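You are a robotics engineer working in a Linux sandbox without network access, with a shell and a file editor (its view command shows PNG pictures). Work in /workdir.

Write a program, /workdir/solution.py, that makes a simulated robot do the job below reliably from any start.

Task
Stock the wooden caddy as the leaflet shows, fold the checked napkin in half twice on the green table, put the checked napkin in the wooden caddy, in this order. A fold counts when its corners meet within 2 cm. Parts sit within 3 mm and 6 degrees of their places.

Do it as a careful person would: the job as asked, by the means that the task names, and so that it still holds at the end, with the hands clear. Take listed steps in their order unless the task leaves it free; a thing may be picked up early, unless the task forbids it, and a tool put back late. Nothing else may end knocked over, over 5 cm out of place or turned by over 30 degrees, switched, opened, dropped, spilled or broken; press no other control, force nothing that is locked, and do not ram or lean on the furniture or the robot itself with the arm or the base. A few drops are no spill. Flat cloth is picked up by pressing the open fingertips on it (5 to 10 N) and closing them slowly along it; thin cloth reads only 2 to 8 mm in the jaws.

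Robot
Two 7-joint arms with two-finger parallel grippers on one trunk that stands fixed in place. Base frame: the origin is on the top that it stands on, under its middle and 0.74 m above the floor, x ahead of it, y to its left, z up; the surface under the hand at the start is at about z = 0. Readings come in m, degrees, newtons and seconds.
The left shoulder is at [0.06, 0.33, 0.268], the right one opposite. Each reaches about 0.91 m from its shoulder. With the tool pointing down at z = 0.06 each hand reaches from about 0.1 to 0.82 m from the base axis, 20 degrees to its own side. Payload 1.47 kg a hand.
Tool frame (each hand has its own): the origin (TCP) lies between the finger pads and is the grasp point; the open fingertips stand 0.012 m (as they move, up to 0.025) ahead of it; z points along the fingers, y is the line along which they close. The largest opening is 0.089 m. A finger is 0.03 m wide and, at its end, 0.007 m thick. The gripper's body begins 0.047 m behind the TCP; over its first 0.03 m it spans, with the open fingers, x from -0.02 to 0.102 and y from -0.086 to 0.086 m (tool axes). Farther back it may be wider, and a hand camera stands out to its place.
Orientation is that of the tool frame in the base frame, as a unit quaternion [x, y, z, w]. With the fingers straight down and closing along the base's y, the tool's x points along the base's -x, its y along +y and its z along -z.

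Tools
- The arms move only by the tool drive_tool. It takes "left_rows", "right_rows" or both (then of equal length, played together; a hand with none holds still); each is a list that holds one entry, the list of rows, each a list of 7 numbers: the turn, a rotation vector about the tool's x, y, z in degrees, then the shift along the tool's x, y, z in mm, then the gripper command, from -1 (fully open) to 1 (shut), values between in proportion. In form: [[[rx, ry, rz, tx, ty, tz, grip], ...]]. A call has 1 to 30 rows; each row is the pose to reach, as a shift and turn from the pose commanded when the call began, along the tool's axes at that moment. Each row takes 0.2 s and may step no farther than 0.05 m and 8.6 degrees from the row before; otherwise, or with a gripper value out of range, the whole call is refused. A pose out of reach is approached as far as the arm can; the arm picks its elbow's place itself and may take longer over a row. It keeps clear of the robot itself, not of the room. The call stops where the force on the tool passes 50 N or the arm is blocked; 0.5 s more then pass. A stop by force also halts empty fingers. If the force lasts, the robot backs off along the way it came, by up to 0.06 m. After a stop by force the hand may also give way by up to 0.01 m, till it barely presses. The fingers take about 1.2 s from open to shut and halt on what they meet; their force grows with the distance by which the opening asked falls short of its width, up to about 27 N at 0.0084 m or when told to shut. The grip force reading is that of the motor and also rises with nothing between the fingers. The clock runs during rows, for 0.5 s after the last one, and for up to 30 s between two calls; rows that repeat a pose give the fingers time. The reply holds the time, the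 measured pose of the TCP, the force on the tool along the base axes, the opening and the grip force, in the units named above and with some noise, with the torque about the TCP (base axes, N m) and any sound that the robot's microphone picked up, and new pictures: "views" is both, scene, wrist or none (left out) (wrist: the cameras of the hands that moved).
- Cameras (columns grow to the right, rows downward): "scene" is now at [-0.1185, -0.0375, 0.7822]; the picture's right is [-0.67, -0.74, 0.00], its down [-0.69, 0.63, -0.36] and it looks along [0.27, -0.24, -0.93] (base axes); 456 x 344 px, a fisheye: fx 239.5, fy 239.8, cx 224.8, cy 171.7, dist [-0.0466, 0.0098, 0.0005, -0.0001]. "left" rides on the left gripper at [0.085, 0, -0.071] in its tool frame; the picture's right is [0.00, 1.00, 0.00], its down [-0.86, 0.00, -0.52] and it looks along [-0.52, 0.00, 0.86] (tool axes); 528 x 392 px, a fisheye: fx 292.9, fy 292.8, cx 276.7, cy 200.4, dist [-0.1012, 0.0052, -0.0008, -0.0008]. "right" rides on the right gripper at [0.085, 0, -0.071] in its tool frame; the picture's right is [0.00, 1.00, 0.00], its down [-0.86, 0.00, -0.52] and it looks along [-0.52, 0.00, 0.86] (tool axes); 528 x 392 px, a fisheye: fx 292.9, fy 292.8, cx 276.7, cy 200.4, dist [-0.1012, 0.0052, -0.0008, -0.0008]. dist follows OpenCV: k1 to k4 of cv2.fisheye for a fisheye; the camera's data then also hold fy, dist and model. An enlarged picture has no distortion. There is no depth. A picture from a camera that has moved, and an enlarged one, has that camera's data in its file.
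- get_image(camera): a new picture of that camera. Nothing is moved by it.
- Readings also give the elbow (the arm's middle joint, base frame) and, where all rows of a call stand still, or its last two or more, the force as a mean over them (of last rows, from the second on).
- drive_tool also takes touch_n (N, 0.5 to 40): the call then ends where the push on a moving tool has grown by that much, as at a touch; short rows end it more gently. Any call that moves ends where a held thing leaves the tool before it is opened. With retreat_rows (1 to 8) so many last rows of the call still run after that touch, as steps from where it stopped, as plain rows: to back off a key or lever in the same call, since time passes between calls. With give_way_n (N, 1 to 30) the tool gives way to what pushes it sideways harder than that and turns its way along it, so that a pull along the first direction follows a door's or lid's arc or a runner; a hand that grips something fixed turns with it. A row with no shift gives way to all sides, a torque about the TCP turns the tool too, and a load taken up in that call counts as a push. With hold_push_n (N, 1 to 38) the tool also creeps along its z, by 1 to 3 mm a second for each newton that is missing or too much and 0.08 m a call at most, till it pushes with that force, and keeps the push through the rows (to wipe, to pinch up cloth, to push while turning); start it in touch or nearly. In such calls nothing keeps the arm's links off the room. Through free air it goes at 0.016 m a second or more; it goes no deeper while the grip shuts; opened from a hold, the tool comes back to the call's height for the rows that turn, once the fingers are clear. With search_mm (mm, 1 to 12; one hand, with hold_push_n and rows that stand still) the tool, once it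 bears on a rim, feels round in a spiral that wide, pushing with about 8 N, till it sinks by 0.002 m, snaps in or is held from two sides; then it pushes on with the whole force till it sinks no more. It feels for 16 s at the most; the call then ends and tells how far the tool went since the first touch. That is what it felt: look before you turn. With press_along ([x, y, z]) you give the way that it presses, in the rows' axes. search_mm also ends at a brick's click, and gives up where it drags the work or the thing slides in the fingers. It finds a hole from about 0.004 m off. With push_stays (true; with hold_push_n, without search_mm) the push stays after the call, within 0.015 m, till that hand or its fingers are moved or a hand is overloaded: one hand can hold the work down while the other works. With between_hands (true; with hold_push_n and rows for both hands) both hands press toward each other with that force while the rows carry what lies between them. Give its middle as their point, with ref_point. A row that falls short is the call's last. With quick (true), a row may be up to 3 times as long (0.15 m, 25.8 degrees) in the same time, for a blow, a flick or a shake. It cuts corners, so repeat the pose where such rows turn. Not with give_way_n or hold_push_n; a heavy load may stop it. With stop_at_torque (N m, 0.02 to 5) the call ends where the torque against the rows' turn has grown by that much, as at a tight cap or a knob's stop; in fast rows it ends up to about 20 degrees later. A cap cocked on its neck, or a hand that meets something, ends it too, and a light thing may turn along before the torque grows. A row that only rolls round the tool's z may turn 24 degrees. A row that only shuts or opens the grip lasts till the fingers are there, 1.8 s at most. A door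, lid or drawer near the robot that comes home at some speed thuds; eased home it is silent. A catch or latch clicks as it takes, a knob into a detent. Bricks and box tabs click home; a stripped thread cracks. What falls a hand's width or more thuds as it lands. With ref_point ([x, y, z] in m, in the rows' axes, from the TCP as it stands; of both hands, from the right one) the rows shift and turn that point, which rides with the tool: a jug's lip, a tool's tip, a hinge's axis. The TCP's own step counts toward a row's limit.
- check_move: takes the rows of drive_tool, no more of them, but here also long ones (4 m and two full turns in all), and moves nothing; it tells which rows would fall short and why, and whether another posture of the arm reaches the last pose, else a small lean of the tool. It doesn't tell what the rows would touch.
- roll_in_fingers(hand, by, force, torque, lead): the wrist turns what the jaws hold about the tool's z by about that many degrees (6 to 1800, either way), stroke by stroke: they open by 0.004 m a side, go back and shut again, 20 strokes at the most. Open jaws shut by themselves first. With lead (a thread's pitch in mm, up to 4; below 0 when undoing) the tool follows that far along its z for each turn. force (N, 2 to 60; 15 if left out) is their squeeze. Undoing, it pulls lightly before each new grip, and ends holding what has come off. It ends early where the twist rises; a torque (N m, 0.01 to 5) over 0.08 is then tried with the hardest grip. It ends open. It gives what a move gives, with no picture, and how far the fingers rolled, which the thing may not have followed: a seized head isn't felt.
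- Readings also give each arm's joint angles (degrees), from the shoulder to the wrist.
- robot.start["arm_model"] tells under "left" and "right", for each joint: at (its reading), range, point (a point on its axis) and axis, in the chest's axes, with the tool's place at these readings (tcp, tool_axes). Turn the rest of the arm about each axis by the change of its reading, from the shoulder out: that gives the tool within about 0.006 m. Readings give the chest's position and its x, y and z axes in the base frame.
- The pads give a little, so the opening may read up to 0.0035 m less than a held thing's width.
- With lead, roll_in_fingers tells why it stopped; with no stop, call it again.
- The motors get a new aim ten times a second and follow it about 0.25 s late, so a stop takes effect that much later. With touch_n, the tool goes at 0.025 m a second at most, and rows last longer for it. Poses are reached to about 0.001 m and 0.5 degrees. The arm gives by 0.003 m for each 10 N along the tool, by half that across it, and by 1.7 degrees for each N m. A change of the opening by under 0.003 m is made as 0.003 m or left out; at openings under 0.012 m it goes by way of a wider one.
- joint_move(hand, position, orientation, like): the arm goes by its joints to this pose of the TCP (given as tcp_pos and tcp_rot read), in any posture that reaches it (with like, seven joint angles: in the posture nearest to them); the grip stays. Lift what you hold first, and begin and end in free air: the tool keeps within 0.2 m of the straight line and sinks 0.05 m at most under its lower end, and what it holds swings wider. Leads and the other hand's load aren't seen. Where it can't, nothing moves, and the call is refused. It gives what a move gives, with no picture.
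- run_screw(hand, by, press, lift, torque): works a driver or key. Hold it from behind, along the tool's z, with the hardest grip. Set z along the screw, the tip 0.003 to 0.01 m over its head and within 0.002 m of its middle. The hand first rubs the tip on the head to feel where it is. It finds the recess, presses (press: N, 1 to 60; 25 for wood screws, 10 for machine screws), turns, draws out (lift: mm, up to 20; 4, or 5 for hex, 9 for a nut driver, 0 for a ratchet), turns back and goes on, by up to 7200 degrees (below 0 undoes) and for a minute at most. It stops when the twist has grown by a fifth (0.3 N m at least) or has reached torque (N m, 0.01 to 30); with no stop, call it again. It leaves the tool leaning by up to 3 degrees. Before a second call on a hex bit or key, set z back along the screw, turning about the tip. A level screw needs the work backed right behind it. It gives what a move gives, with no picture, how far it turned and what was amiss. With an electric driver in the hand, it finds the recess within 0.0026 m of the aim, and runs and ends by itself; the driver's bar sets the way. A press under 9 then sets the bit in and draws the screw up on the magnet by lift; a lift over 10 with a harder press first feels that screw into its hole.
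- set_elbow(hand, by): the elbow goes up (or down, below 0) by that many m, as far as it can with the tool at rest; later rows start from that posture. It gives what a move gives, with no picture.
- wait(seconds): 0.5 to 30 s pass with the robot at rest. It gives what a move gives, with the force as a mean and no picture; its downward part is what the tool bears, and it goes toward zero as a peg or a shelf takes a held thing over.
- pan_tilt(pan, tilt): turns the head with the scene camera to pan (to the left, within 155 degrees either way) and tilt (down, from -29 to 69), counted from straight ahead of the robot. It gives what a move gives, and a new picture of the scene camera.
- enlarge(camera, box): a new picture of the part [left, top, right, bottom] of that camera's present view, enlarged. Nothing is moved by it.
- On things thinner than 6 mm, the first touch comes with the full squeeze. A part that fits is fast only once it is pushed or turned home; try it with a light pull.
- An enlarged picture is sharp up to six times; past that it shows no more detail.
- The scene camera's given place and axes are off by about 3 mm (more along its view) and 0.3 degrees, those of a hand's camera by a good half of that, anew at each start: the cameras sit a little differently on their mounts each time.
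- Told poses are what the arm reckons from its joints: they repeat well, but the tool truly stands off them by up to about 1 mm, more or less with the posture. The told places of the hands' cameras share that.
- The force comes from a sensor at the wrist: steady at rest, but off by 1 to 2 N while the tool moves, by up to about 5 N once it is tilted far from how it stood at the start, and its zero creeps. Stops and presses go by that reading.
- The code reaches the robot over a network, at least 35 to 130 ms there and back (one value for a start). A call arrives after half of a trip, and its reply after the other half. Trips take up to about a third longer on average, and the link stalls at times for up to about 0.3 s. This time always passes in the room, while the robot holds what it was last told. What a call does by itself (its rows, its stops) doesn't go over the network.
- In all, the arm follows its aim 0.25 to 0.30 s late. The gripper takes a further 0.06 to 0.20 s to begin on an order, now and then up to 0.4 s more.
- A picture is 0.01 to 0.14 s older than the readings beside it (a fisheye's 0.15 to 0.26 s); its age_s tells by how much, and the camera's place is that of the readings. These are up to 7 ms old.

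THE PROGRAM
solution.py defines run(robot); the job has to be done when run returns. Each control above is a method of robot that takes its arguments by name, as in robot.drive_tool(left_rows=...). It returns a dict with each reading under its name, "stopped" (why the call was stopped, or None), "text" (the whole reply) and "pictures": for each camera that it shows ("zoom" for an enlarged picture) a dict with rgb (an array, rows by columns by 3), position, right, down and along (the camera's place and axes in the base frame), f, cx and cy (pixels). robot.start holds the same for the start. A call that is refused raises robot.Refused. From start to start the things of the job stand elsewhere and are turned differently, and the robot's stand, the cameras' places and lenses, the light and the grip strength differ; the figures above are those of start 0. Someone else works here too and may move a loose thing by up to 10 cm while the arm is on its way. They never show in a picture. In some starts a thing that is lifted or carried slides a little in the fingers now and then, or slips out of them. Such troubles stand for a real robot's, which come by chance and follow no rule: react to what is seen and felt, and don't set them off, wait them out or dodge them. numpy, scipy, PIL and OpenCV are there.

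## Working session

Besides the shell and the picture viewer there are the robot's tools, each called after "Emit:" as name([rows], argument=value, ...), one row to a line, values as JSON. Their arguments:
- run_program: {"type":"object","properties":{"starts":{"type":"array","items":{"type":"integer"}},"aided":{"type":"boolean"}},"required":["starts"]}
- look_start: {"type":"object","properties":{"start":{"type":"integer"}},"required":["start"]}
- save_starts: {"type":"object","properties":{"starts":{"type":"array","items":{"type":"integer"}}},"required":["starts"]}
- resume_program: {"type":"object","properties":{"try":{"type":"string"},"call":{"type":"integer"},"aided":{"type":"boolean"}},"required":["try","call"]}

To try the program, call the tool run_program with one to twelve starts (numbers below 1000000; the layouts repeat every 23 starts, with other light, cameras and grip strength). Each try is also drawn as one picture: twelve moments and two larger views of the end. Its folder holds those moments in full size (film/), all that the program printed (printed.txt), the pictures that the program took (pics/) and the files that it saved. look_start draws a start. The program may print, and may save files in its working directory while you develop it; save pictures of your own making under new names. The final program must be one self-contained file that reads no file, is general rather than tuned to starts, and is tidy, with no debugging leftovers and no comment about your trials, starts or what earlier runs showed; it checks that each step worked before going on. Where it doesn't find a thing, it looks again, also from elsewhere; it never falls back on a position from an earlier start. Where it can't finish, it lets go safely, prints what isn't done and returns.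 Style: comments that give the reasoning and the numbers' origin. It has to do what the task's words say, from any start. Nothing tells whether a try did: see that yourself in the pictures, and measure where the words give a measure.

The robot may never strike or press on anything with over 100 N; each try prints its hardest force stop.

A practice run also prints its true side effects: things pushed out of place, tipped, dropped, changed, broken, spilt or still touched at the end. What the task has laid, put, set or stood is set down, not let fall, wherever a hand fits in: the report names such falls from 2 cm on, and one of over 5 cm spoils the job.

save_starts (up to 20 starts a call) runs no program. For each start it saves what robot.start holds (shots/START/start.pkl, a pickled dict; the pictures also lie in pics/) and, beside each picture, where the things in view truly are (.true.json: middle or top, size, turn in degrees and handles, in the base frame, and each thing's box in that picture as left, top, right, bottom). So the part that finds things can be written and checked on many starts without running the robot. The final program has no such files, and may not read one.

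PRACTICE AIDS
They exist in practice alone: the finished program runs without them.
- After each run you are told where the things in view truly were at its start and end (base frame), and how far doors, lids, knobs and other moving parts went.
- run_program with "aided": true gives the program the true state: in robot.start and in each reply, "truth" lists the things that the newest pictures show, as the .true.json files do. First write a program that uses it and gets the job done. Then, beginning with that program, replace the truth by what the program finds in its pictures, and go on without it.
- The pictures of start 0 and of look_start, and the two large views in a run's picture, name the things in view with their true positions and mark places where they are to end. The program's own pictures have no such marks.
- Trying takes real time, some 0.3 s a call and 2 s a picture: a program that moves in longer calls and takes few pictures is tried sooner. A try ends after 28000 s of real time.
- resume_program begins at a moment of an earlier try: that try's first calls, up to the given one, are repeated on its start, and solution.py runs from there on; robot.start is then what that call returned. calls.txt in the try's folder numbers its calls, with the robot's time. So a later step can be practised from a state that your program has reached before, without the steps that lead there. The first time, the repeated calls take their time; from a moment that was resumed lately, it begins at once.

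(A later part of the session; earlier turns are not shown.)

```bash
cd /workdir && cat src/50_stock.py
```

```text
class Workplace:
    """What the steps share: the arms, the cameras and where the caddy was last seen."""

    # Out of the head camera's way and over free table, clear of the leaflet's height (0.265 m) on the right.
    PARK = {"left": np.array([0.36, 0.30, 0.24]), "right": np.array([0.42, -0.36, 0.34])}
    HEAD_POSES = [(0, 69), (-50, 60), (50, 60), (-100, 60), (100, 60)]      # the first covers both arms' reach

    def __init__(self, robot):
        self.rig = Rig(robot)
        self.mount = {hand: np.zeros(6) for hand in HANDS}
        self.caddy = None

    def look(self, hand):
        return View(self.rig.call("get_image", camera=hand)["pictures"][hand]).remount(self.mount[hand])

    def look_with_head(self, pan, tilt):
        self.rig.call("pan_tilt", pan=pan, tilt=tilt)
        self.rig.call("wait", seconds=0.5)                  # pictures lag, and the head has to be at rest
        return View(self.rig.call("get_image", camera="scene")["pictures"]["scene"])

    def unfold_arms(self):
        """From any posture into the elbow-up one. A joint move may sag by 5 cm, so it starts high."""
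        self.rig.move({hand: [(at(self.rig.pos(hand), 0.38), self.rig.rot(hand))] for hand in HANDS})
        for hand in HANDS:
            self.rig.swing(hand, at(self.PARK[hand], 0.38), way(180))

    def park(self):
        """Up till the fingertips clear the bottles, then by the joints, since the wrists may have to unwind."""
        rig = self.rig
        rig.move({hand: [(at(rig.pos(hand), max(0.22, rig.pos(hand)[2])), rig.rot(hand))] for hand in HANDS})
        if apart(rig.pos("left"), rig.pos("right")) < 0.3:  # too near each other to turn
            first = min(HANDS, key=lambda hand: apart(rig.pos(hand), self.PARK[hand]))
            rig.go(first, self.PARK[first])
        for hand in HANDS:
            rig.swing(hand, self.PARK[hand], way(150))

    def find_caddy(self, first=0):
        """Finds the caddy by its empty holes, to about a centimetre."""
        roughly = self.caddy and self.caddy.along
        reach = Grid([0.35, 0, BLOCK_TOP], (0.55, 0.8), 0.002)
        views = chain(map(self.look, HANDS[::-1] if self.caddy else ()),
                      (self.look_with_head(*pose) for pose in self.HEAD_POSES), map(self.look, HANDS))
        for view in views:
            caddy = search_caddy(view, reach, first, roughly)
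            if caddy:
                self.caddy = caddy
                return
        raise Trouble("I can't find the caddy's holes")


class Stocker:
    """Puts the seven things in their holes with the hand on the caddy's side."""

    GRIP = 0.056           # TCP above the foot: the gripper's body then clears the 0.101 m tall neighbours
    HOVER = 0.16           # open fingertips pass over the bottles
    CARRY = 0.205          # a held bottle passes over them even after sliding by 4 cm
    SURVEY = 0.28

    def __init__(self, place):
        self.place, self.rig = place, place.rig
        self.hand = "right" if place.caddy.middle[1] < 0 else "left"
        self.standing = {}                                  # kind: foot, of those not yet stocked
        self.fumbled = False                                # from then on, things may have fallen over

    @property
    def facing(self):
        """The camera then stands over the empty holes, and the fingers close across the row.

        Gripped square to the row, the bottles creep round by 5.6 degrees; turned so far, the hand keeps them true."""
        return way(heading(-self.place.caddy.along) + 5.6)

    def view_from(self, pos, facing=None, **options):
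        self.rig.go(self.hand, pos, down(self.facing if facing is None else facing), rest=2, **options)
        return self.place.look(self.hand)

    def calibrate(self):
        """The holes leave 1 mm of play, less than the hand camera's error; so that is measured first."""
        place = self.place
        for _ in range(3):
            spot, sightings = at(place.caddy.middle, 0.22), []
            for facing in (-self.facing, self.facing):
                self.rig.swing(self.hand, at(spot, 0.28), facing)
                view = self.view_from(spot, facing)
                sightings.append((view, measure_holes(view, place.caddy)))
            if all(len(centres) >= 3 for _, centres in sightings):
                place.mount[self.hand] = fit_mount(sightings, place.caddy)
                place.caddy = place.caddy.fitted({**sightings[0][1], **sightings[1][1]})
                return
            self.rig.go(self.hand, place.PARK[self.hand])
            place.find_caddy()
        raise Trouble("I can't see the caddy's holes from close by")

    def survey(self, kind, attempt):
        """Looks from above for all that is still to stock, around the caddy until `kind` shows."""
        caddy = self.place.caddy
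        todo = LEAFLET[LEAFLET.index(kind):]
        spots = [caddy.tray + far * caddy.along + side * caddy.front
                 for far in (-0.2, -0.1, 0.05, 0.2) for side in (-0.04, 0.08)]
        for spot in np.roll(spots, -attempt, 0):
            if 0.25 < apart(spot, SHOULDER[self.hand]) < 0.7:
                self.rig.go(self.hand, at(self.rig.pos(self.hand), self.SURVEY))
                view = self.view_from(at(spot, self.SURVEY))
                found = search_bottles(view, todo, spot, 0.24, caddy)
                self.standing = {each: foot for each, (foot, rating) in found.items() if rating > 0.25}
                lying = self.fumbled and kind not in self.standing and search_lying(view, kind, spot, 0.2)
                if lying:
                    self.stand_up(kind, lying[0])
                if kind in self.standing:
                    return

    def grip_facing(self, kind):
        """A turn of the hand at which the open fingers, 5 cm to each side with their links, have room."""
        foot = self.standing[kind]
        others = np.array([at(p - foot) for each, p in self.standing.items() if each is not kind] + [[1, 1, 0]])

        def room(facing):
            return np.hypot(others @ facing, np.maximum(np.abs(others @ left_of(facing)) - 0.045, 0)).min()

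        facings = [way(heading(self.facing) + turn) for turn in (0, 20, -20, 40, -40, 60, -60, 80, -80, 100, -100)]
        return max((f for f in facings if abs(self.rig.wrist_angle(self.hand, foot, f)) < 165),
                   key=lambda facing: min(room(facing), 0.025))

    def locate(self, kind):
        """Ends with the open hand over the thing, just seen there; returns its foot."""
        for attempt in range(8):
            if kind not in self.standing:
                self.survey(kind, attempt)
                if kind not in self.standing:
                    break
            guess, facing = self.standing[kind], self.grip_facing(kind)
            over = at(guess, self.HOVER)
            views = [self.view_from(over + ahead * facing, facing, opening=0.055) for ahead in (0.06, 0)]
            foot, rating = search_bottles(views[1], [kind], guess, 0.04, self.place.caddy)[kind]
            note('rated', kind, rating)  # DEV
            if rating < kind.least:
                del self.standing[kind]
            else:
                self.standing[kind] = foot = snap_bottle(views, kind, foot)
                if apart(foot, guess) < 0.012:              # else it has been moved, maybe between the views
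                    return foot
            if attempt:
                self.stand_up(kind, guess)
        raise Trouble(f"I can't find the {kind.name} standing anywhere")

    def holds(self):
        """Body or, after a slide, shoulder."""
        return 0.014 < self.rig.width(self.hand) < 0.034

    def pick(self, kind):
        rig, hand = self.rig, self.hand
        foot = self.locate(kind)
        rig.go(hand, at(foot, self.HOVER - 0.02))
        rig.go(hand, foot + self.GRIP * UP, touch_n=6)
        if rig.pos(hand)[2] < foot[2] + self.GRIP + 0.004:  # nothing was in the fingers' way
            rig.stay(hand, opening=0)
        if self.holds():
            return self.lift()
        self.withdraw()
        self.stand_up(kind, foot)
        return False

    def lift(self):
        """Goes up with the fingers shut; tells whether the thing has come along."""
        if self.holds() and not self.rig.go(self.hand, at(self.rig.pos(self.hand), self.CARRY)) and self.holds():
            return True
        self.withdraw()
        return False

    def set_down(self, spot, rot):
        """Lowers what the hand holds till it touches, and lets go."""
        rig, hand = self.rig, self.hand
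        rig.go(hand, at(rig.pos(hand), self.CARRY))
        rig.move({hand: [(at(spot, z), rot) for z in (self.CARRY, 0.11)]})
        rig.go(hand, at(spot, 0.02), touch_n=4)
        self.withdraw()

    def turn_to(self, spot, facing):
        """By the joints, since the wrist may have to unwind, and not so far out that the arm is stretched."""
        shoulder = SHOULDER[self.hand]
        self.rig.go(self.hand, at(self.rig.pos(self.hand), self.CARRY))
        self.rig.swing(self.hand, at(shoulder + (spot - shoulder) * min(1, 0.6 / apart(spot, shoulder)), self.CARRY),
                       facing)

    def pick_lying(self, spot, facing, tilt=0):
        """Feels for the surface that the thing lies on, and grips just above that."""
        rig, hand = self.rig, self.hand
        self.turn_to(spot, facing)
        rig.move({hand: [(at(spot, z), lean(down(facing), facing, tilt)) for z in (0.17, 0.09)]}, opening=0.048)
        rig.go(hand, at(spot, 0.015), touch_n=4)
        rig.shift([hand], 0.004 * UP)
        rig.stay(hand, opening=0)
        return self.lift()

    def in_the_way(self, spot, facing):
        """Those that stand under the gripper's body when it reaches down to a lying one."""
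        return [kind for kind, foot in self.standing.items()
                if -0.12 < (foot - spot) @ facing < 0.04 and abs((foot - spot) @ left_of(facing)) < 0.1]

    def set_aside(self, kind, away_from):
        """Stands what the hand holds at the board's end of the tray, in rows as wide apart as the fingers need."""
        caddy = self.place.caddy
        spots = [caddy.tray - far * caddy.along + side * caddy.front
                 for far, side in ((0.11, 0), (0.11, 0.08), (0.11, -0.08), (0.055, 0.04), (0.055, -0.04))]
        spot = max(spots, key=lambda spot: (all(apart(spot, foot) > 0.04 for foot in self.standing.values()),
                                            apart(spot, away_from)))
        self.set_down(spot, down(self.facing))
        self.standing[kind] = spot

    def stand_up(self, kind, around):
        """If it has fallen over near there, lays it in the tray, where there is room to turn it upright."""
        if not self.fumbled:
            return
        rig, hand, caddy = self.rig, self.hand, self.place.caddy
        bench = caddy.tray + 0.06 * caddy.along + 0.05 * caddy.front
        for _ in range(12):
            self.turn_to(around, self.facing)
            lying = search_lying(self.view_from(at(around, self.CARRY) + 0.05 * self.facing), kind, around, 0.1)
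            if not lying:
                return
            self.standing.pop(kind, None)
            guess, (around, axis) = around, lying
            if apart(around, guess) > 0.02:                 # seen aslant, it may as well be a standing one
                continue
            if apart(around, bench) < 0.03 and axis @ caddy.front < -0.9:
                # Half of the quarter turn goes to each side, and the high grip keeps the camera off the floor.
                if self.pick_lying(around + 0.022 * axis, axis, 45):
                    spot = bench - 0.09 * caddy.front
                    self.set_down(spot, lean(down(axis), -axis, 45))
                    rig.go(hand, at(spot, self.CARRY), down(axis))
                    self.standing[kind] = spot + 0.015 * axis
                    return
                continue
            sign = min((1, -1), key=lambda sign: (abs(rig.wrist_angle(hand, around, sign * axis)) > 165,
                                                  len(self.in_the_way(around, sign * axis))))
            blocking = self.in_the_way(around, sign * axis)
            if blocking:
                if self.pick(blocking[0]):
                    self.set_aside(blocking[0], around)
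            elif self.pick_lying(around, sign * axis):
                around = bench
                self.turn_to(bench, -sign * caddy.front)
                self.set_down(bench, down(-sign * caddy.front))
        raise Trouble(f"the {kind.name} has fallen over, and I can't stand it up")

    def withdraw(self):
        self.rig.stay(self.hand, opening=0.048)
        self.rig.go(self.hand, at(self.rig.pos(self.hand), max(self.HOVER, self.rig.pos(self.hand)[2])))

    def insert(self, kind, number):
        """Sets the held thing down on the floor of its hole; False if it left the hand or won't go in."""
        place, rig, hand = self.place, self.rig, self.hand
        for _ in range(3):
            rig.go(hand, at(rig.pos(hand), self.CARRY))
            view = self.view_from(at(place.caddy.hole(number), self.CARRY))
            if not self.holds():
                return False
            centres = measure_holes(view, place.caddy, number)
            if number not in centres:
                rig.go(hand, at(place.caddy.middle, self.SURVEY), rest=2)
                place.find_caddy(number)
                continue
            place.caddy = place.caddy.fitted(centres)
            foot = held_foot(view, kind, rig.pos(hand), rig.rot(hand))
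            rot = down(self.facing)
            seat = at(place.caddy.hole(number), HOLE_FLOOR) - rot.apply(foot)
            # The second, short move takes out what the first leaves over.
            rig.go(hand, at(seat, 0.14), rot)
            rig.go(hand, at(seat, 0.135), rot)
            rig.go(hand, seat - 0.007 * UP, rot, touch_n=5)
            halfway = seat[2] + (BLOCK_TOP - HOLE_FLOOR) / 2
            if self.holds() and rig.pos(hand)[2] > halfway:             # it stands on the rim
                rig.stay(hand, 3, hold_push_n=5, search_mm=4)
            if self.holds() and rig.pos(hand)[2] < halfway:
                return True
        return False

    def stands_in_hole(self, kind, number):
        """From above, its top hides the hole's wooden floor, and the caddy is still where it was."""
        caddy = self.place.caddy
        hole = caddy.hole(number)
        view = self.view_from(at(hole, self.CARRY) + 0.05 * self.facing)
        top = view.sample(at(hole, HOLE_FLOOR + kind.profile[-1, 0]) + level_shifts(0.004, 5))
        block = view.sample(hole + lattice(span(caddy.front, 0.018, 2), span(caddy.along, 0.015, 2)))
        note('stands', woodness(top).mean(), woodness(block).mean(), len(measure_holes(view, caddy, number + 1)))  # DEV
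        return woodness(top).mean() < 0.3 < woodness(block).mean() and (
            number == HOLES - 1 or number + 1 in measure_holes(view, caddy, number + 1))

    def stock(self, kind, number):
        for _ in range(8):
            if self.pick(kind):
                del self.standing[kind]
                seated = self.insert(kind, number)
                if not seated and self.holds():             # askew in the fingers, maybe: it needs a fresh grip
                    self.set_aside(kind, self.place.caddy.hole(number))
                else:
                    self.withdraw()
                if seated and self.stands_in_hole(kind, number):
                    return
            self.fumbled = True
        raise Trouble(f"I can't get the {kind.name} into its hole")

    def put_down(self):
        """Stands a thing that is still in the hand on the tray's floor."""
        if self.holds() and self.rig.opening[self.hand] == 0:
            self.set_down(self.place.caddy.tray, down(self.facing))
        else:
            self.withdraw()
```

```bash
cd /workdir && ls; ls tries 2>/dev/null | tail -20; cat tmp/p.py; cat tmp/x.py; cat src/90_run.py
```

```text
build.sh
dev
mk.sh
mkp.sh
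pics
runs
shots
solution.py
sp.sh
src
start0
tmp
# p.py run cols scale first last : the run's own pictures with numbers in that range
exec(open('tmp/l.py').read())
import os
r=sys.argv[1]; a,b=int(sys.argv[4]),int(sys.argv[5])
fs=[f for f in sorted(glob.glob(f'runs/{r}/pics/*.png')) if a<=int(os.path.basename(f)[:3])<=b]
ims=[cv2.resize(np.clip(cv2.imread(f)[...,::-1]*1.3,0,255).astype(np.uint8),(528,392)) for f in fs]
show(ims,int(sys.argv[2]),float(sys.argv[3]),[os.path.basename(f)[:-4] for f in fs])
import pickle,sys,os
r=sys.argv[1] if sys.argv[1]!='-' else sorted(os.listdir('runs'))[-1]
T=pickle.load(open(f'runs/{r}/text.pkl','rb')); a,b=(int(sys.argv[2]),int(sys.argv[3])) if len(sys.argv)>2 else (0,0)
for i,(tool,kw,n,text,H) in enumerate(T):
    L=[l for l in text.split('\n') if not l.startswith(('left_','right_','chest','head','clock','left joints allow','right joints allow','picture','truth','done','scene','zoom','left:','right:'))]
    if a<=i+1<=b or (a==b==0 and any(k in text for k in('short','blocked','limit','thud','reach'))):
        kw.pop('views',0); print(i+1,tool,str(kw)[:50],n,' '.join(f"{h[0]}{[round(x) for x in p]}w{w*1000:.1f}" for h,(p,j,w) in H.items()),' / '.join(L)[:330] if tool=='drive_tool' else '')


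def run(robot):
    place, worker = Workplace(robot), None
    todo = [f"stocking the {kind.name}" for kind in LEAFLET] + ["folding the napkin", "putting the napkin in the caddy"]
    try:
        place.unfold_arms()
        place.find_caddy()
        worker = Stocker(place)
        worker.calibrate()
        for number, kind in enumerate(LEAFLET):
            worker.stock(kind, number)
            todo.pop(0)
        worker = Folder(place)
        packet = worker.fold()
        todo.pop(0)
        worker.stow(packet)
        print("Done: the caddy is stocked, and the napkin lies in it, folded twice.")
    except Trouble as trouble:
        print(f"I have to stop: {trouble}. Not done: {', '.join(todo)}.")
        if worker:
            with suppress(Trouble):
                worker.put_down()
```

```bash
cd /workdir && cat src/40_bottles.py src/30_caddy.py
```

```text
# ---------------------------------------------------------------------------
# The bottles and shakers
# ---------------------------------------------------------------------------
RADIUS = 0.015
BODY_MIDDLE = 0.032    # of the cylindrical part, from the foot
BOARD_TOP = 0.008
ON_BOARD, ON_WOOD, LYING = range(3)         # the table mirrors much as the board does
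BODY_SPOTS = 15        # spots at which a body's tone is read: five heights by three sides
# Profiles as (height, radius), measured in a side view.
BOTTLE = 0.001 * np.array([(1.5, 14.6), (10, 15), (20, 15), (30, 15), (40, 15), (50, 15), (61, 15), (65, 14.2),
                           (71, 11.4), (77.5, 8.8), (85, 8.8), (92.7, 8.8)])
SHAKER = 0.001 * np.array([(1.5, 14.6), (10, 15), (20, 15), (30, 15), (40, 15), (50, 15), (61, 15), (65, 13.7),
                           (71, 13.5), (75, 11.4), (78, 7.5)])


class Kind:
    """One of the things to stock. It is glossy and mirrors what it is on, so it has a tone for each case.

    `spread` is by how much the light changes its colour; `least` is a rating that its surroundings don't reach."""

    def __init__(self, name, profile, tones, spread, least=0.14):
        self.name, self.profile, self.tones, self.least = name, profile, np.array(tones), least
        self.spread = np.array([spread, spread, 0.55])

    def likeness(self, tones, case=ON_BOARD, parts=3):
        """0 to 1; with parts=2 brightness is left out."""
        return np.nan_to_num(np.exp(-np.sum(((tones - self.tones[case]) / self.spread)[..., :parts] ** 2, -1)))


# The leaflet's steps, which fill the holes from left to right as the caddy's labels say too.
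LEAFLET = [Kind("salt", SHAKER, [(0.09, 0.06, 0.3), (0.18, -0.03, 0.45), (0.1, 0.05, 0.6)], 0.12, least=0.3),
           Kind("pepper", SHAKER, [(0.08, 0.11, -0.95), (0.34, -0.32, -0.62), (0.1, 0.1, -0.68)], 0.16, least=0.22),
           Kind("hot sauce", BOTTLE, [(0.9, -0.02, 0.0), (0.97, -0.52, -0.1), (1.1, -0.12, 0.35)], 0.35),
           Kind("mild sauce", BOTTLE, [(-0.26, -0.35, -0.3), (0.04, -0.7, -0.2), (-0.32, -0.68, 0.05)], 0.25),
           Kind("smoky sauce", BOTTLE, [(0.59, -0.4, 0.27), (0.68, -0.87, 0.35), (0.68, -0.75, 0.5)], 0.25, least=0.2),
           Kind("ranch", BOTTLE, [(-0.17, 0.39, -0.15), (0.04, 0.33, -0.2), (-0.3, 0.47, 0.15)], 0.22),
           Kind("lime juice", BOTTLE, [(0.18, -0.85, 0.1), (0.25, -1.2, 0.3), (0.18, -1.15, 0.5)], 0.4)]


def silhouette(view, profile, foot, axis=UP):
    """Points of a bottle's outline with their normals, and spots on its near side, then on its top."""
    eye = view.eye - foot
    height = eye @ axis
    far = np.linalg.norm(eye - height * axis) + 1e-9
    near = unit(eye - height * axis + 1e-9 * view.axes[0])
    side = np.cross(axis, near)
    # Candidates lie on the profile's circles, among them where the sight grazes the body.
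    graze = np.arccos(min(RADIUS / far, 0.9))
    turn = np.r_[np.linspace(-graze, graze, 9)[:-1], np.linspace(graze, 2 * np.pi - graze, 11)[:-1]]
    radial = np.tile(np.outer(np.cos(turn), near) + np.outer(np.sin(turn), side), (len(profile), 1))
    levels, radii = np.repeat(profile, len(turn), 0).T
    points = radii[:, None] * radial + levels[:, None] * axis
    # One is on the outline if the line of sight through it cuts none of the circles.
    rays = points - eye
    cuts = eye + rays[:, None] * ((profile[:, 0] - height) / (levels[:, None] - height + 1e-9))[..., None]
    off_axis = np.linalg.norm(cuts - profile[:, :1] * axis, axis=-1)
    normals = across(view, foot + points, np.cross(axis, radial))
    normals *= np.sign(np.sum(normals * radial, 1))[:, None]
    clear = off_axis > profile[:, 1] - 0.0002
    keep = clear.all(1)
    if profile is SHAKER:                   # the seam under the steel top is its plainest line
        keep |= (levels == SHAKER[7, 0]) & clear[:, 8:].all(1)
    body = lattice(np.linspace(0.008, 0.056, 5)[:, None] * axis,
                   [RADIUS * (np.cos(a) * near + np.sin(a) * side) for a in (-0.6, 0, 0.6)])
    top = lattice([profile[-1, 0] * axis], span(near, 0.007, 5), span(side, 0.007, 5))
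    return foot + points[keep], normals[keep], foot + np.r_[body, top]


def step_size(step):
    """0 to 1 for a step in tone; shading changes brightness more readily than colour."""
    return np.tanh(np.linalg.norm(step * [1, 1, 0.6], axis=-1) / 0.25)


def rate(view, kinds, points, normals, body, cases):
    """For each pose on the first axis: how well an outline of each kind's colour stands out there."""
    inside, outside = (view.sample(points + side * 0.003 * normals) for side in (-1, 1))
    edges = np.nan_to_num(step_size(inside - outside)).mean(-1)
    shown = view.sample(body)
    tone = np.median(shown[..., :BODY_SPOTS, :], -2)
    # The shakers have little colour to go by, but their steel tops glint.
    glint = np.clip(np.nan_to_num(shown[..., BODY_SPOTS:, 2]).max(-1) / 0.7, 0.4, 1)
    return np.stack([edges * np.sqrt(kind.likeness(tone, cases)) * kind.likeness(inside, cases[:, None], 2).mean(-1)
                     * (glint if kind.profile is SHAKER else 1) for kind in kinds])


def search_bottles(view, kinds, around, reach, caddy):
    """The best place {kind: (foot, rating)} for each kind, standing within reach of a point.

    The outline depends only on the distance from under the camera, so it is made once a ring."""
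    below, places, ratings = at(view.eye, BOARD_TOP), [], []
    for far in np.arange(max(0.005, apart(around, below) - reach), apart(around, below) + reach, 0.003):
        turns = Rot.from_euler("z", np.arange(0, 2 * np.pi, 0.003 / far)).as_matrix()
        turns = turns[np.linalg.norm((below + turns[:, :, 0] * far - around)[:, :2], axis=1) < reach]
        feet = below + turns[:, :, 0] * far
        rating, cases = np.zeros((len(kinds), len(feet))), np.where(caddy.in_tray(feet), ON_WOOD, ON_BOARD)
        for profile in (BOTTLE, SHAKER):
            alike = [i for i, kind in enumerate(kinds) if kind.profile is profile]
            if alike and len(turns):
                points, normals, body = silhouette(view, profile, below + [far, 0, 0])
                points, normals, body = (part @ turns.transpose(0, 2, 1)
                                         for part in (points - below, normals, body - below))
                rating[alike] = rate(view, [kinds[i] for i in alike], below + points, normals, below + body, cases)
        places.append(feet)
        ratings.append(rating)
    places, ratings = np.concatenate(places), np.concatenate(ratings, 1)
    return {kind: (places[np.argmax(rating)], rating.max()) for kind, rating in zip(kinds, ratings)}


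def search_lying(view, kind, around, reach):
    """(Middle of the body, way from foot to top) of one that lies on its side near a point, or None.

    Its colour fills the outline from end to end. Seen aslant, a standing one may pass for that."""
    alike = np.minimum(2 * kind.likeness(view.tone, LYING), 1).astype(np.float32)
    # Points as (height, sideways); each part of the outline comes with its normal and counts alike.
    body, neck = np.split(kind.profile, [7])
    row, top = np.linspace(-0.005, 0.005, 3), kind.profile[-1, 0]
    outline = [(part * [1, side], [0, side]) for part in (body, neck) for side in (1, -1)]
    outline += [(np.c_[np.full(3, level), row], [1, 0]) for level in (0, top)]
    if kind.profile is SHAKER:              # the seam under the steel top tells its ends apart
        outline[2:4] = [(np.c_[np.full(3, 0.064), 2 * row], [1.5, 0])] * 2
    filling = [np.array([(level + 2 * up, 1.6 * side) for up in row for side in row]) for level in (0.014, 0.032, 0.05)]

    def best(middles, turns):
        middles = middles[view.sample(middles, alike) > 0.5]
        fits = [(0, around, None)]
        for axis in map(way, turns if len(middles) else []):
            def read(points, image=None):
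                offsets = (points.reshape(-1, 2) - [BODY_MIDDLE, 0]) @ np.array([axis, left_of(axis)])
                return view.sample(middles[:, None] + offsets, image)

            filled = np.nan_to_num([read(third, alike).mean(1) for third in filling])
            edges = np.nan_to_num([step_size(read(part + 0.003 * np.array(normal)) - read(
                part - 0.003 * np.array(normal))).mean(1) for part, normal in outline])
            ratings = (filled.min(0) + filled.mean(0)) / 2 * edges.mean(0)
            fits.append((ratings.max(), middles[np.argmax(ratings)], axis))
        return max(fits, key=lambda fit: fit[0])

    rating, middle, axis = best(at(around, 0.024) + level_shifts(reach, int(reach / 0.002)), range(0, 360, 10))
    if rating:
        rating, middle, axis = best(middle + level_shifts(0.005, 11), heading(axis) + np.arange(-10, 11, 2))
        note('lying', kind, rating, middle, axis, 0)  # DEV
    least = 0.7 if kind.profile is SHAKER else 0.55         # shadows can look much like a shaker
    return (middle, axis) if rating > least else None


def snap_bottle(views, kind, foot):
    """Lays a standing bottle's outline on the edges in views from above and aslant; returns its foot.

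    The two directions together tell the height, which is that of one of the surfaces it can stand on."""
    fits = []
    for height, odds in ((0.0, 1.0), (BOARD_TOP, 1.15), (BLOCK_TOP, 1.0)):    # in doubt it is still on the board
        spot = at(foot, height)
        for reach in (0.007, 0.0012):
            parts = []
            for view in views:
                points, normals, _ = silhouette(view, kind.profile, spot)
                parts.append((edge_profiles(view, points, normals, 1.5 * reach, step_size), normals))
            shift, strength = best_shift(parts, level_shifts(reach, 17))
            spot = spot + shift
        fits.append((odds * strength, spot))
    return max(fits, key=lambda fit: fit[0])[1]


def held_foot(view, kind, tcp, rot):
    """Where the held bottle's foot is, in tool axes. A bottle that slides goes down and may lean sideways."""
    sideways, fingers = rot.apply([[0, 1, 0], [0, 0, 1]])
    fits = []
    for depth in np.arange(0.048, 0.1, 0.001):
        points, normals, _ = silhouette(view, kind.profile, tcp + depth * fingers, -fingers)
        level = depth - (points - tcp) @ fingers
        # The foot and the top show; between them the fingers hide the outline.
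        foot, top = level < 0.015, (level > 0.063) & (np.abs(normals @ fingers) > 0.3)
        (shift, foot_score), (_, top_score) = (
            best_shift([(edge_profiles(view, points[part], normals[part], 0.004, step_size), normals[part])],
                       span(sideways, 0.003, 13)) for part in (foot, top))
        colour = kind.likeness(view.sample(points[foot] + shift - 0.004 * normals[foot])).mean()
        fits.append((foot_score * np.sqrt(colour) + top_score, shift @ sideways, depth))
    return np.array([0, *max(fits)[1:]])


# ---------------------------------------------------------------------------
# The caddy: a row of seven holes in a block, and a tray beside it (measured on the thing)
# ---------------------------------------------------------------------------
HOLES, PITCH, HOLE_RADIUS = 7, 0.040, 0.016
BLOCK_TOP, HOLE_FLOOR = 0.030, 0.008
TRAY_FROM_ROW = 0.161                       # middle of the tray's floor from the row of holes
TRAY_SIZE, TRAY_FLOOR, WALL = (0.270, 0.232), 0.006, 0.01
WOOD = np.array([0.36, -0.29])              # its colour, as a tone


class Caddy:
    """Pose of the caddy: `middle` of the row of holes, and `along` the row from the first hole to the last.

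    Seen from the tray, the first hole is on the left; so the tray lies to the right of `along`."""

    def __init__(self, middle, along):
        self.middle, self.along = at(middle, BLOCK_TOP), unit(at(along))
        self.front = -left_of(self.along)
        self.tray = at(self.middle + TRAY_FROM_ROW * self.front, TRAY_FLOOR)

    def hole(self, number):
        return self.middle + (number - (HOLES - 1) / 2) * PITCH * self.along

    def in_tray(self, points):
        return np.all(2 * np.abs((points - self.tray) @ np.array([self.along, self.front]).T) < TRAY_SIZE, -1)

    def fitted(self, centres):
        """The pose that fits the measured holes {number: centre}; fewer than three leave its turn as it is."""
        numbers, points = np.array(list(centres)), np.array(list(centres.values()))
        along = self.along if len(centres) < 3 else unit((numbers - numbers.mean()) @ points)
        return Caddy(points.mean(0) - (numbers.mean() - (HOLES - 1) / 2) * PITCH * along, along)


def woodness(tones):
    return np.exp(-np.sum((tones[..., :2] - WOOD) ** 2, -1) / 0.22 ** 2)


def search_caddy(view, grid, first=0, roughly=None):
    """Looks over the grid for the row of holes that are still empty, from number `first` on.

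    A hole is a dark disc ringed by wood. `roughly` is the row's direction to within 60 degrees."""
    tones = view.sample(grid.points)
    wood = np.nan_to_num(woodness(tones)).astype(np.float32)
    light = np.nan_to_num(tones[..., 2], nan=-1)
    count = int(0.022 / grid.cell)
    radius = grid.cell * np.hypot(*np.mgrid[-count:count + 1, -count:count + 1])

    def mean(image, inner, outer):
        kernel = ((radius >= inner) & (radius < outer)).astype(np.float32)
        return cv2.filter2D(image, -1, kernel / kernel.sum())

    dark = np.clip((mean(light, 0.017, 0.022) - mean(light, 0, 0.014)) * mean(wood, 0.017, 0.022), 0, 0.5)
    dark = dark + 1e-3 * cv2.GaussianBlur(dark, (0, 0), 3)          # no ties on the clipped tops
    peaks = np.argwhere((dark == cv2.dilate(dark, np.ones((9, 9)))) & (dark > 0.12))[:, ::-1]

    def read(image, points):
        index = np.clip(np.rint(grid.index(points)).astype(int), 0, np.array(image.shape[::-1]) - 1)
        return image[index[..., 1], index[..., 0]]

    def woody(caddy):
        return read(wood, caddy.tray + lattice(span(caddy.along, 0.12, 9), span(caddy.front, 0.1, 7))).mean()

    best, found = 0.1, None
    turns = range(0, 360) if roughly is None else heading(roughly) + np.array(sorted(range(-60, 61), key=abs))
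    for peak in grid.point(peaks):
        for along in map(way, turns):
            caddy = Caddy(peak + ((HOLES - 1) / 2 - first) * PITCH * along, along)
            darkness = read(dark, caddy.hole(np.arange(first, HOLES)[:, None]))
            # The weakest hole counts most: a row taken one hole off has one on bare wood.
            score = min(darkness.min() * 2, darkness.mean())
            # The row looks the same from either end; the tray's side is the one with more wood.
            if score > best and woody(caddy) > max(0.3, woody(Caddy(caddy.middle, -along))):
                best, found = score, caddy
    return found


def measure_holes(view, caddy, first=0):
    """Centres {number: point} of the empty holes that show clearly within half a pitch of where they should be."""
    radial = np.array([way(angle) for angle in np.arange(0, 360, 7.5)])

    def snap(centres, reach):
        outlines = []
        for centre in centres:
            rim = centre + HOLE_RADIUS * radial
            normals = across(view, rim, -left_of(radial))
            outlines.append((edge_profiles(view, rim, normals, 1.5 * reach, lambda step: np.tanh(step[..., 2] / 0.6)),
                             normals))
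        return best_shift(outlines, level_shifts(reach, 39))

    # Only steep views count: a slanting one turns an error in height into a level one.
    steep = [n for n in range(first, HOLES) if unit(view.eye - caddy.hole(n))[2] > 0.75]
    common = snap([caddy.hole(n) for n in steep], 0.019)[0] if steep else 0
    centres = {}
    for number in steep:
        centre = caddy.hole(number) + common
        shift, strength = snap([centre], 0.003)
        if strength > 0.35 and not np.isnan(view.sample(centre + shift + 1.2 * HOLE_RADIUS * radial)).any():
            centres[number] = centre + shift
    return centres


def fit_mount(sightings, caddy):
    """The hand camera's error on its mount, from the holes seen with the hand facing opposite ways.

    sightings: (view, centres). The error turns with the hand and the caddy doesn't, which parts them."""
    def misfit(guess):
        mount, trial = guess[:6], Caddy(caddy.middle + [*guess[6:8], 0], way(heading(caddy.along) + guess[8]))
        pixels = [view.pixels([trial.hole(n) for n in centres], mount) - view.pixels(list(centres.values()))
                  for view, centres in sightings]
        # Weights: 0.3 px for a hole; the data sheet's 2 mm and 0.2 degrees for the mount.
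        return np.r_[np.concatenate(pixels).ravel() / 0.3, mount[:3] / 0.002, mount[3:] / np.radians(0.2)]

    return least_squares(misfit, np.zeros(9), x_scale=[0.001] * 8 + [0.1]).x[:6]
```

```bash
cd /workdir && ls runs | tail -12; ls runs/139_start195 runs/139_start195/film; python3 tmp/x.py 139_start195 75 110 | cut -c1-330
```

```text
138_start192
138_start193
138_start194
138_start195
139_start177
139_start178
139_start188
139_start193
139_start194
139_start195
139_start196
139_start197
runs/139_start195:
calls.txt
film
film.png
log.pkl
pics
printed.txt
solution.py
text.pkl

runs/139_start195/film:
00_0s.png
01_11s.png
02_37s.png
03_57s.png
04_75s.png
05_98s.png
06_117s.png
07_146s.png
08_172s.png
09_202s.png
10_254s.png
11_297s.png
75 get_image {'camera': 'right'} [] l[-42, 467, 380]w88.7 r[-469, 161, 279]w54.2 
76 drive_tool {} [1] l[-42, 467, 380]w88.7 r[-469, 161, 280]w54.9 
77 drive_tool {} [6] l[-42, 467, 380]w88.7 r[-470, 282, 280]w54.2 
78 get_image {'camera': 'right'} [] l[-42, 467, 380]w88.7 r[-470, 282, 280]w54.2 
79 drive_tool {} [1] l[-42, 467, 380]w88.7 r[-470, 282, 280]w54.2 
80 drive_tool {} [7] l[-42, 467, 380]w88.7 r[-319, 161, 280]w54.9 
81 get_image {'camera': 'right'} [] l[-42, 467, 380]w88.7 r[-319, 161, 280]w54.9 
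82 drive_tool {} [1] l[-42, 467, 380]w88.7 r[-319, 161, 280]w54.9 
83 drive_tool {} [5] l[-42, 467, 380]w88.7 r[-320, 282, 279]w54.2 
84 get_image {'camera': 'right'} [] l[-42, 467, 380]w88.7 r[-320, 282, 279]w54.2 
85 drive_tool {} [1] l[-42, 467, 380]w88.7 r[-320, 282, 280]w54.9 
86 drive_tool {} [13] l[-42, 467, 380]w88.7 r[-719, 160, 281]w54.2 
87 get_image {'camera': 'right'} [] l[-42, 467, 380]w88.7 r[-719, 160, 281]w54.2 
88 drive_tool {} [2] l[-42, 467, 380]w88.7 r[-718, 160, 204]w54.2 
89 joint_move {'hand': 'right', 'position': [0.6403634719496654, [] l[-42, 467, 380]w88.7 r[-793, 112, 205]w54.2 
90 drive_tool {} [7] l[-42, 467, 380]w88.7 r[-884, 152, 204]w54.2 right hand out of reach, approached as far as the arm can: row 3 (row 3: the arm is stretched; short by 0.013 m and 0.0 degrees)
91 get_image {'camera': 'right'} [] l[-42, 467, 380]w88.7 r[-884, 152, 204]w54.2 
92 drive_tool {} [1] l[-42, 467, 380]w88.7 r[-884, 152, 206]w54.9 
93 joint_move {'hand': 'right', 'position': [0.640726195707382,  [] l[-42, 467, 380]w88.7 r[-793, 112, 205]w54.2 
94 drive_tool {} [7] l[-42, 467, 380]w88.7 r[-890, 178, 181]w30.4 right hand out of reach, approached as far as the arm can: row 3 (row 3: the arm is stretched; short by 0.003 m and 0.0 degrees) / stops so far: 1, the hardest at 92 N / stopped in row 4 (right hand): the force on the tool passed its limit at 92 N (the readings ar
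95 drive_tool {'touch_n': 4} [5] l[-42, 467, 380]w88.7 r[-886, 181, 181]w45.3 stops so far: 2, the hardest at 92 N / stopped in row 1 (right hand): the force on the tool passed its limit at 61 N (the readings are from after the stop); the commanded pose is now the measured one
96 drive_tool {} [1] l[-42, 467, 380]w88.7 r[-885, 180, 182]w45.6 stops so far: 2, the hardest at 92 N
97 drive_tool {} [1] l[-42, 467, 380]w88.7 r[-888, 179, 187]w0.0 stops so far: 2, the hardest at 92 N
98 drive_tool {} [1] l[-42, 467, 380]w88.7 r[-886, 179, 182]w44.3 stops so far: 2, the hardest at 92 N
99 drive_tool {} [1] l[-42, 467, 380]w88.7 r[-886, 179, 182]w44.3 stops so far: 2, the hardest at 92 N
100 drive_tool {} [1] l[-42, 467, 380]w88.7 r[-885, 183, 203]w45.6 stops so far: 2, the hardest at 92 N
101 joint_move {'hand': 'right', 'position': [0.640726195707382,  [] l[-42, 467, 380]w88.7 r[-793, 113, 204]w47.7 
102 drive_tool {} [7] l[-42, 467, 380]w88.7 r[-883, 153, 205]w47.7 right hand out of reach, approached as far as the arm can: row 3 (row 3: the arm is stretched; short by 0.015 m and 0.0 degrees) / stops so far: 2, the hardest at 92 N
103 get_image {'camera': 'right'} [] l[-42, 467, 380]w88.7 r[-883, 153, 205]w47.7 
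104 drive_tool {} [1] l[-42, 467, 380]w88.7 r[-883, 153, 205]w47.7 stops so far: 2, the hardest at 92 N
105 joint_move {'hand': 'right', 'position': [0.6403774564731592, [] l[-42, 467, 380]w88.7 r[-794, 111, 205]w47.7 
106 drive_tool {} [7] l[-42, 467, 380]w88.7 r[-888, 175, 184]w32.5 right hand out of reach, approached as far as the arm can: row 3 (row 3: the arm is stretched; short by 0.004 m and 0.0 degrees) / stops so far: 3, the hardest at 93 N / stopped in row 4 (right hand): the force on the tool passed its limit at 93 N (the readings a
107 drive_tool {'touch_n': 4} [5] l[-42, 467, 380]w88.7 r[-886, 178, 180]w45.0 stops so far: 3, the hardest at 93 N / stopped in row 1 (right hand): the force on the tool changed by as much as was asked; the commanded pose now lies on the row's line, as far along as the tool got
108 drive_tool {} [1] l[-42, 467, 380]w88.7 r[-885, 178, 182]w45.3 stops so far: 3, the hardest at 93 N
109 drive_tool {} [1] l[-42, 467, 380]w88.7 r[-889, 177, 189]w0.0 stops so far: 3, the hardest at 93 N
110 drive_tool {} [1] l[-42, 467, 380]w88.7 r[-885, 177, 185]w45.0 stops so far: 3, the hardest at 93 N
```

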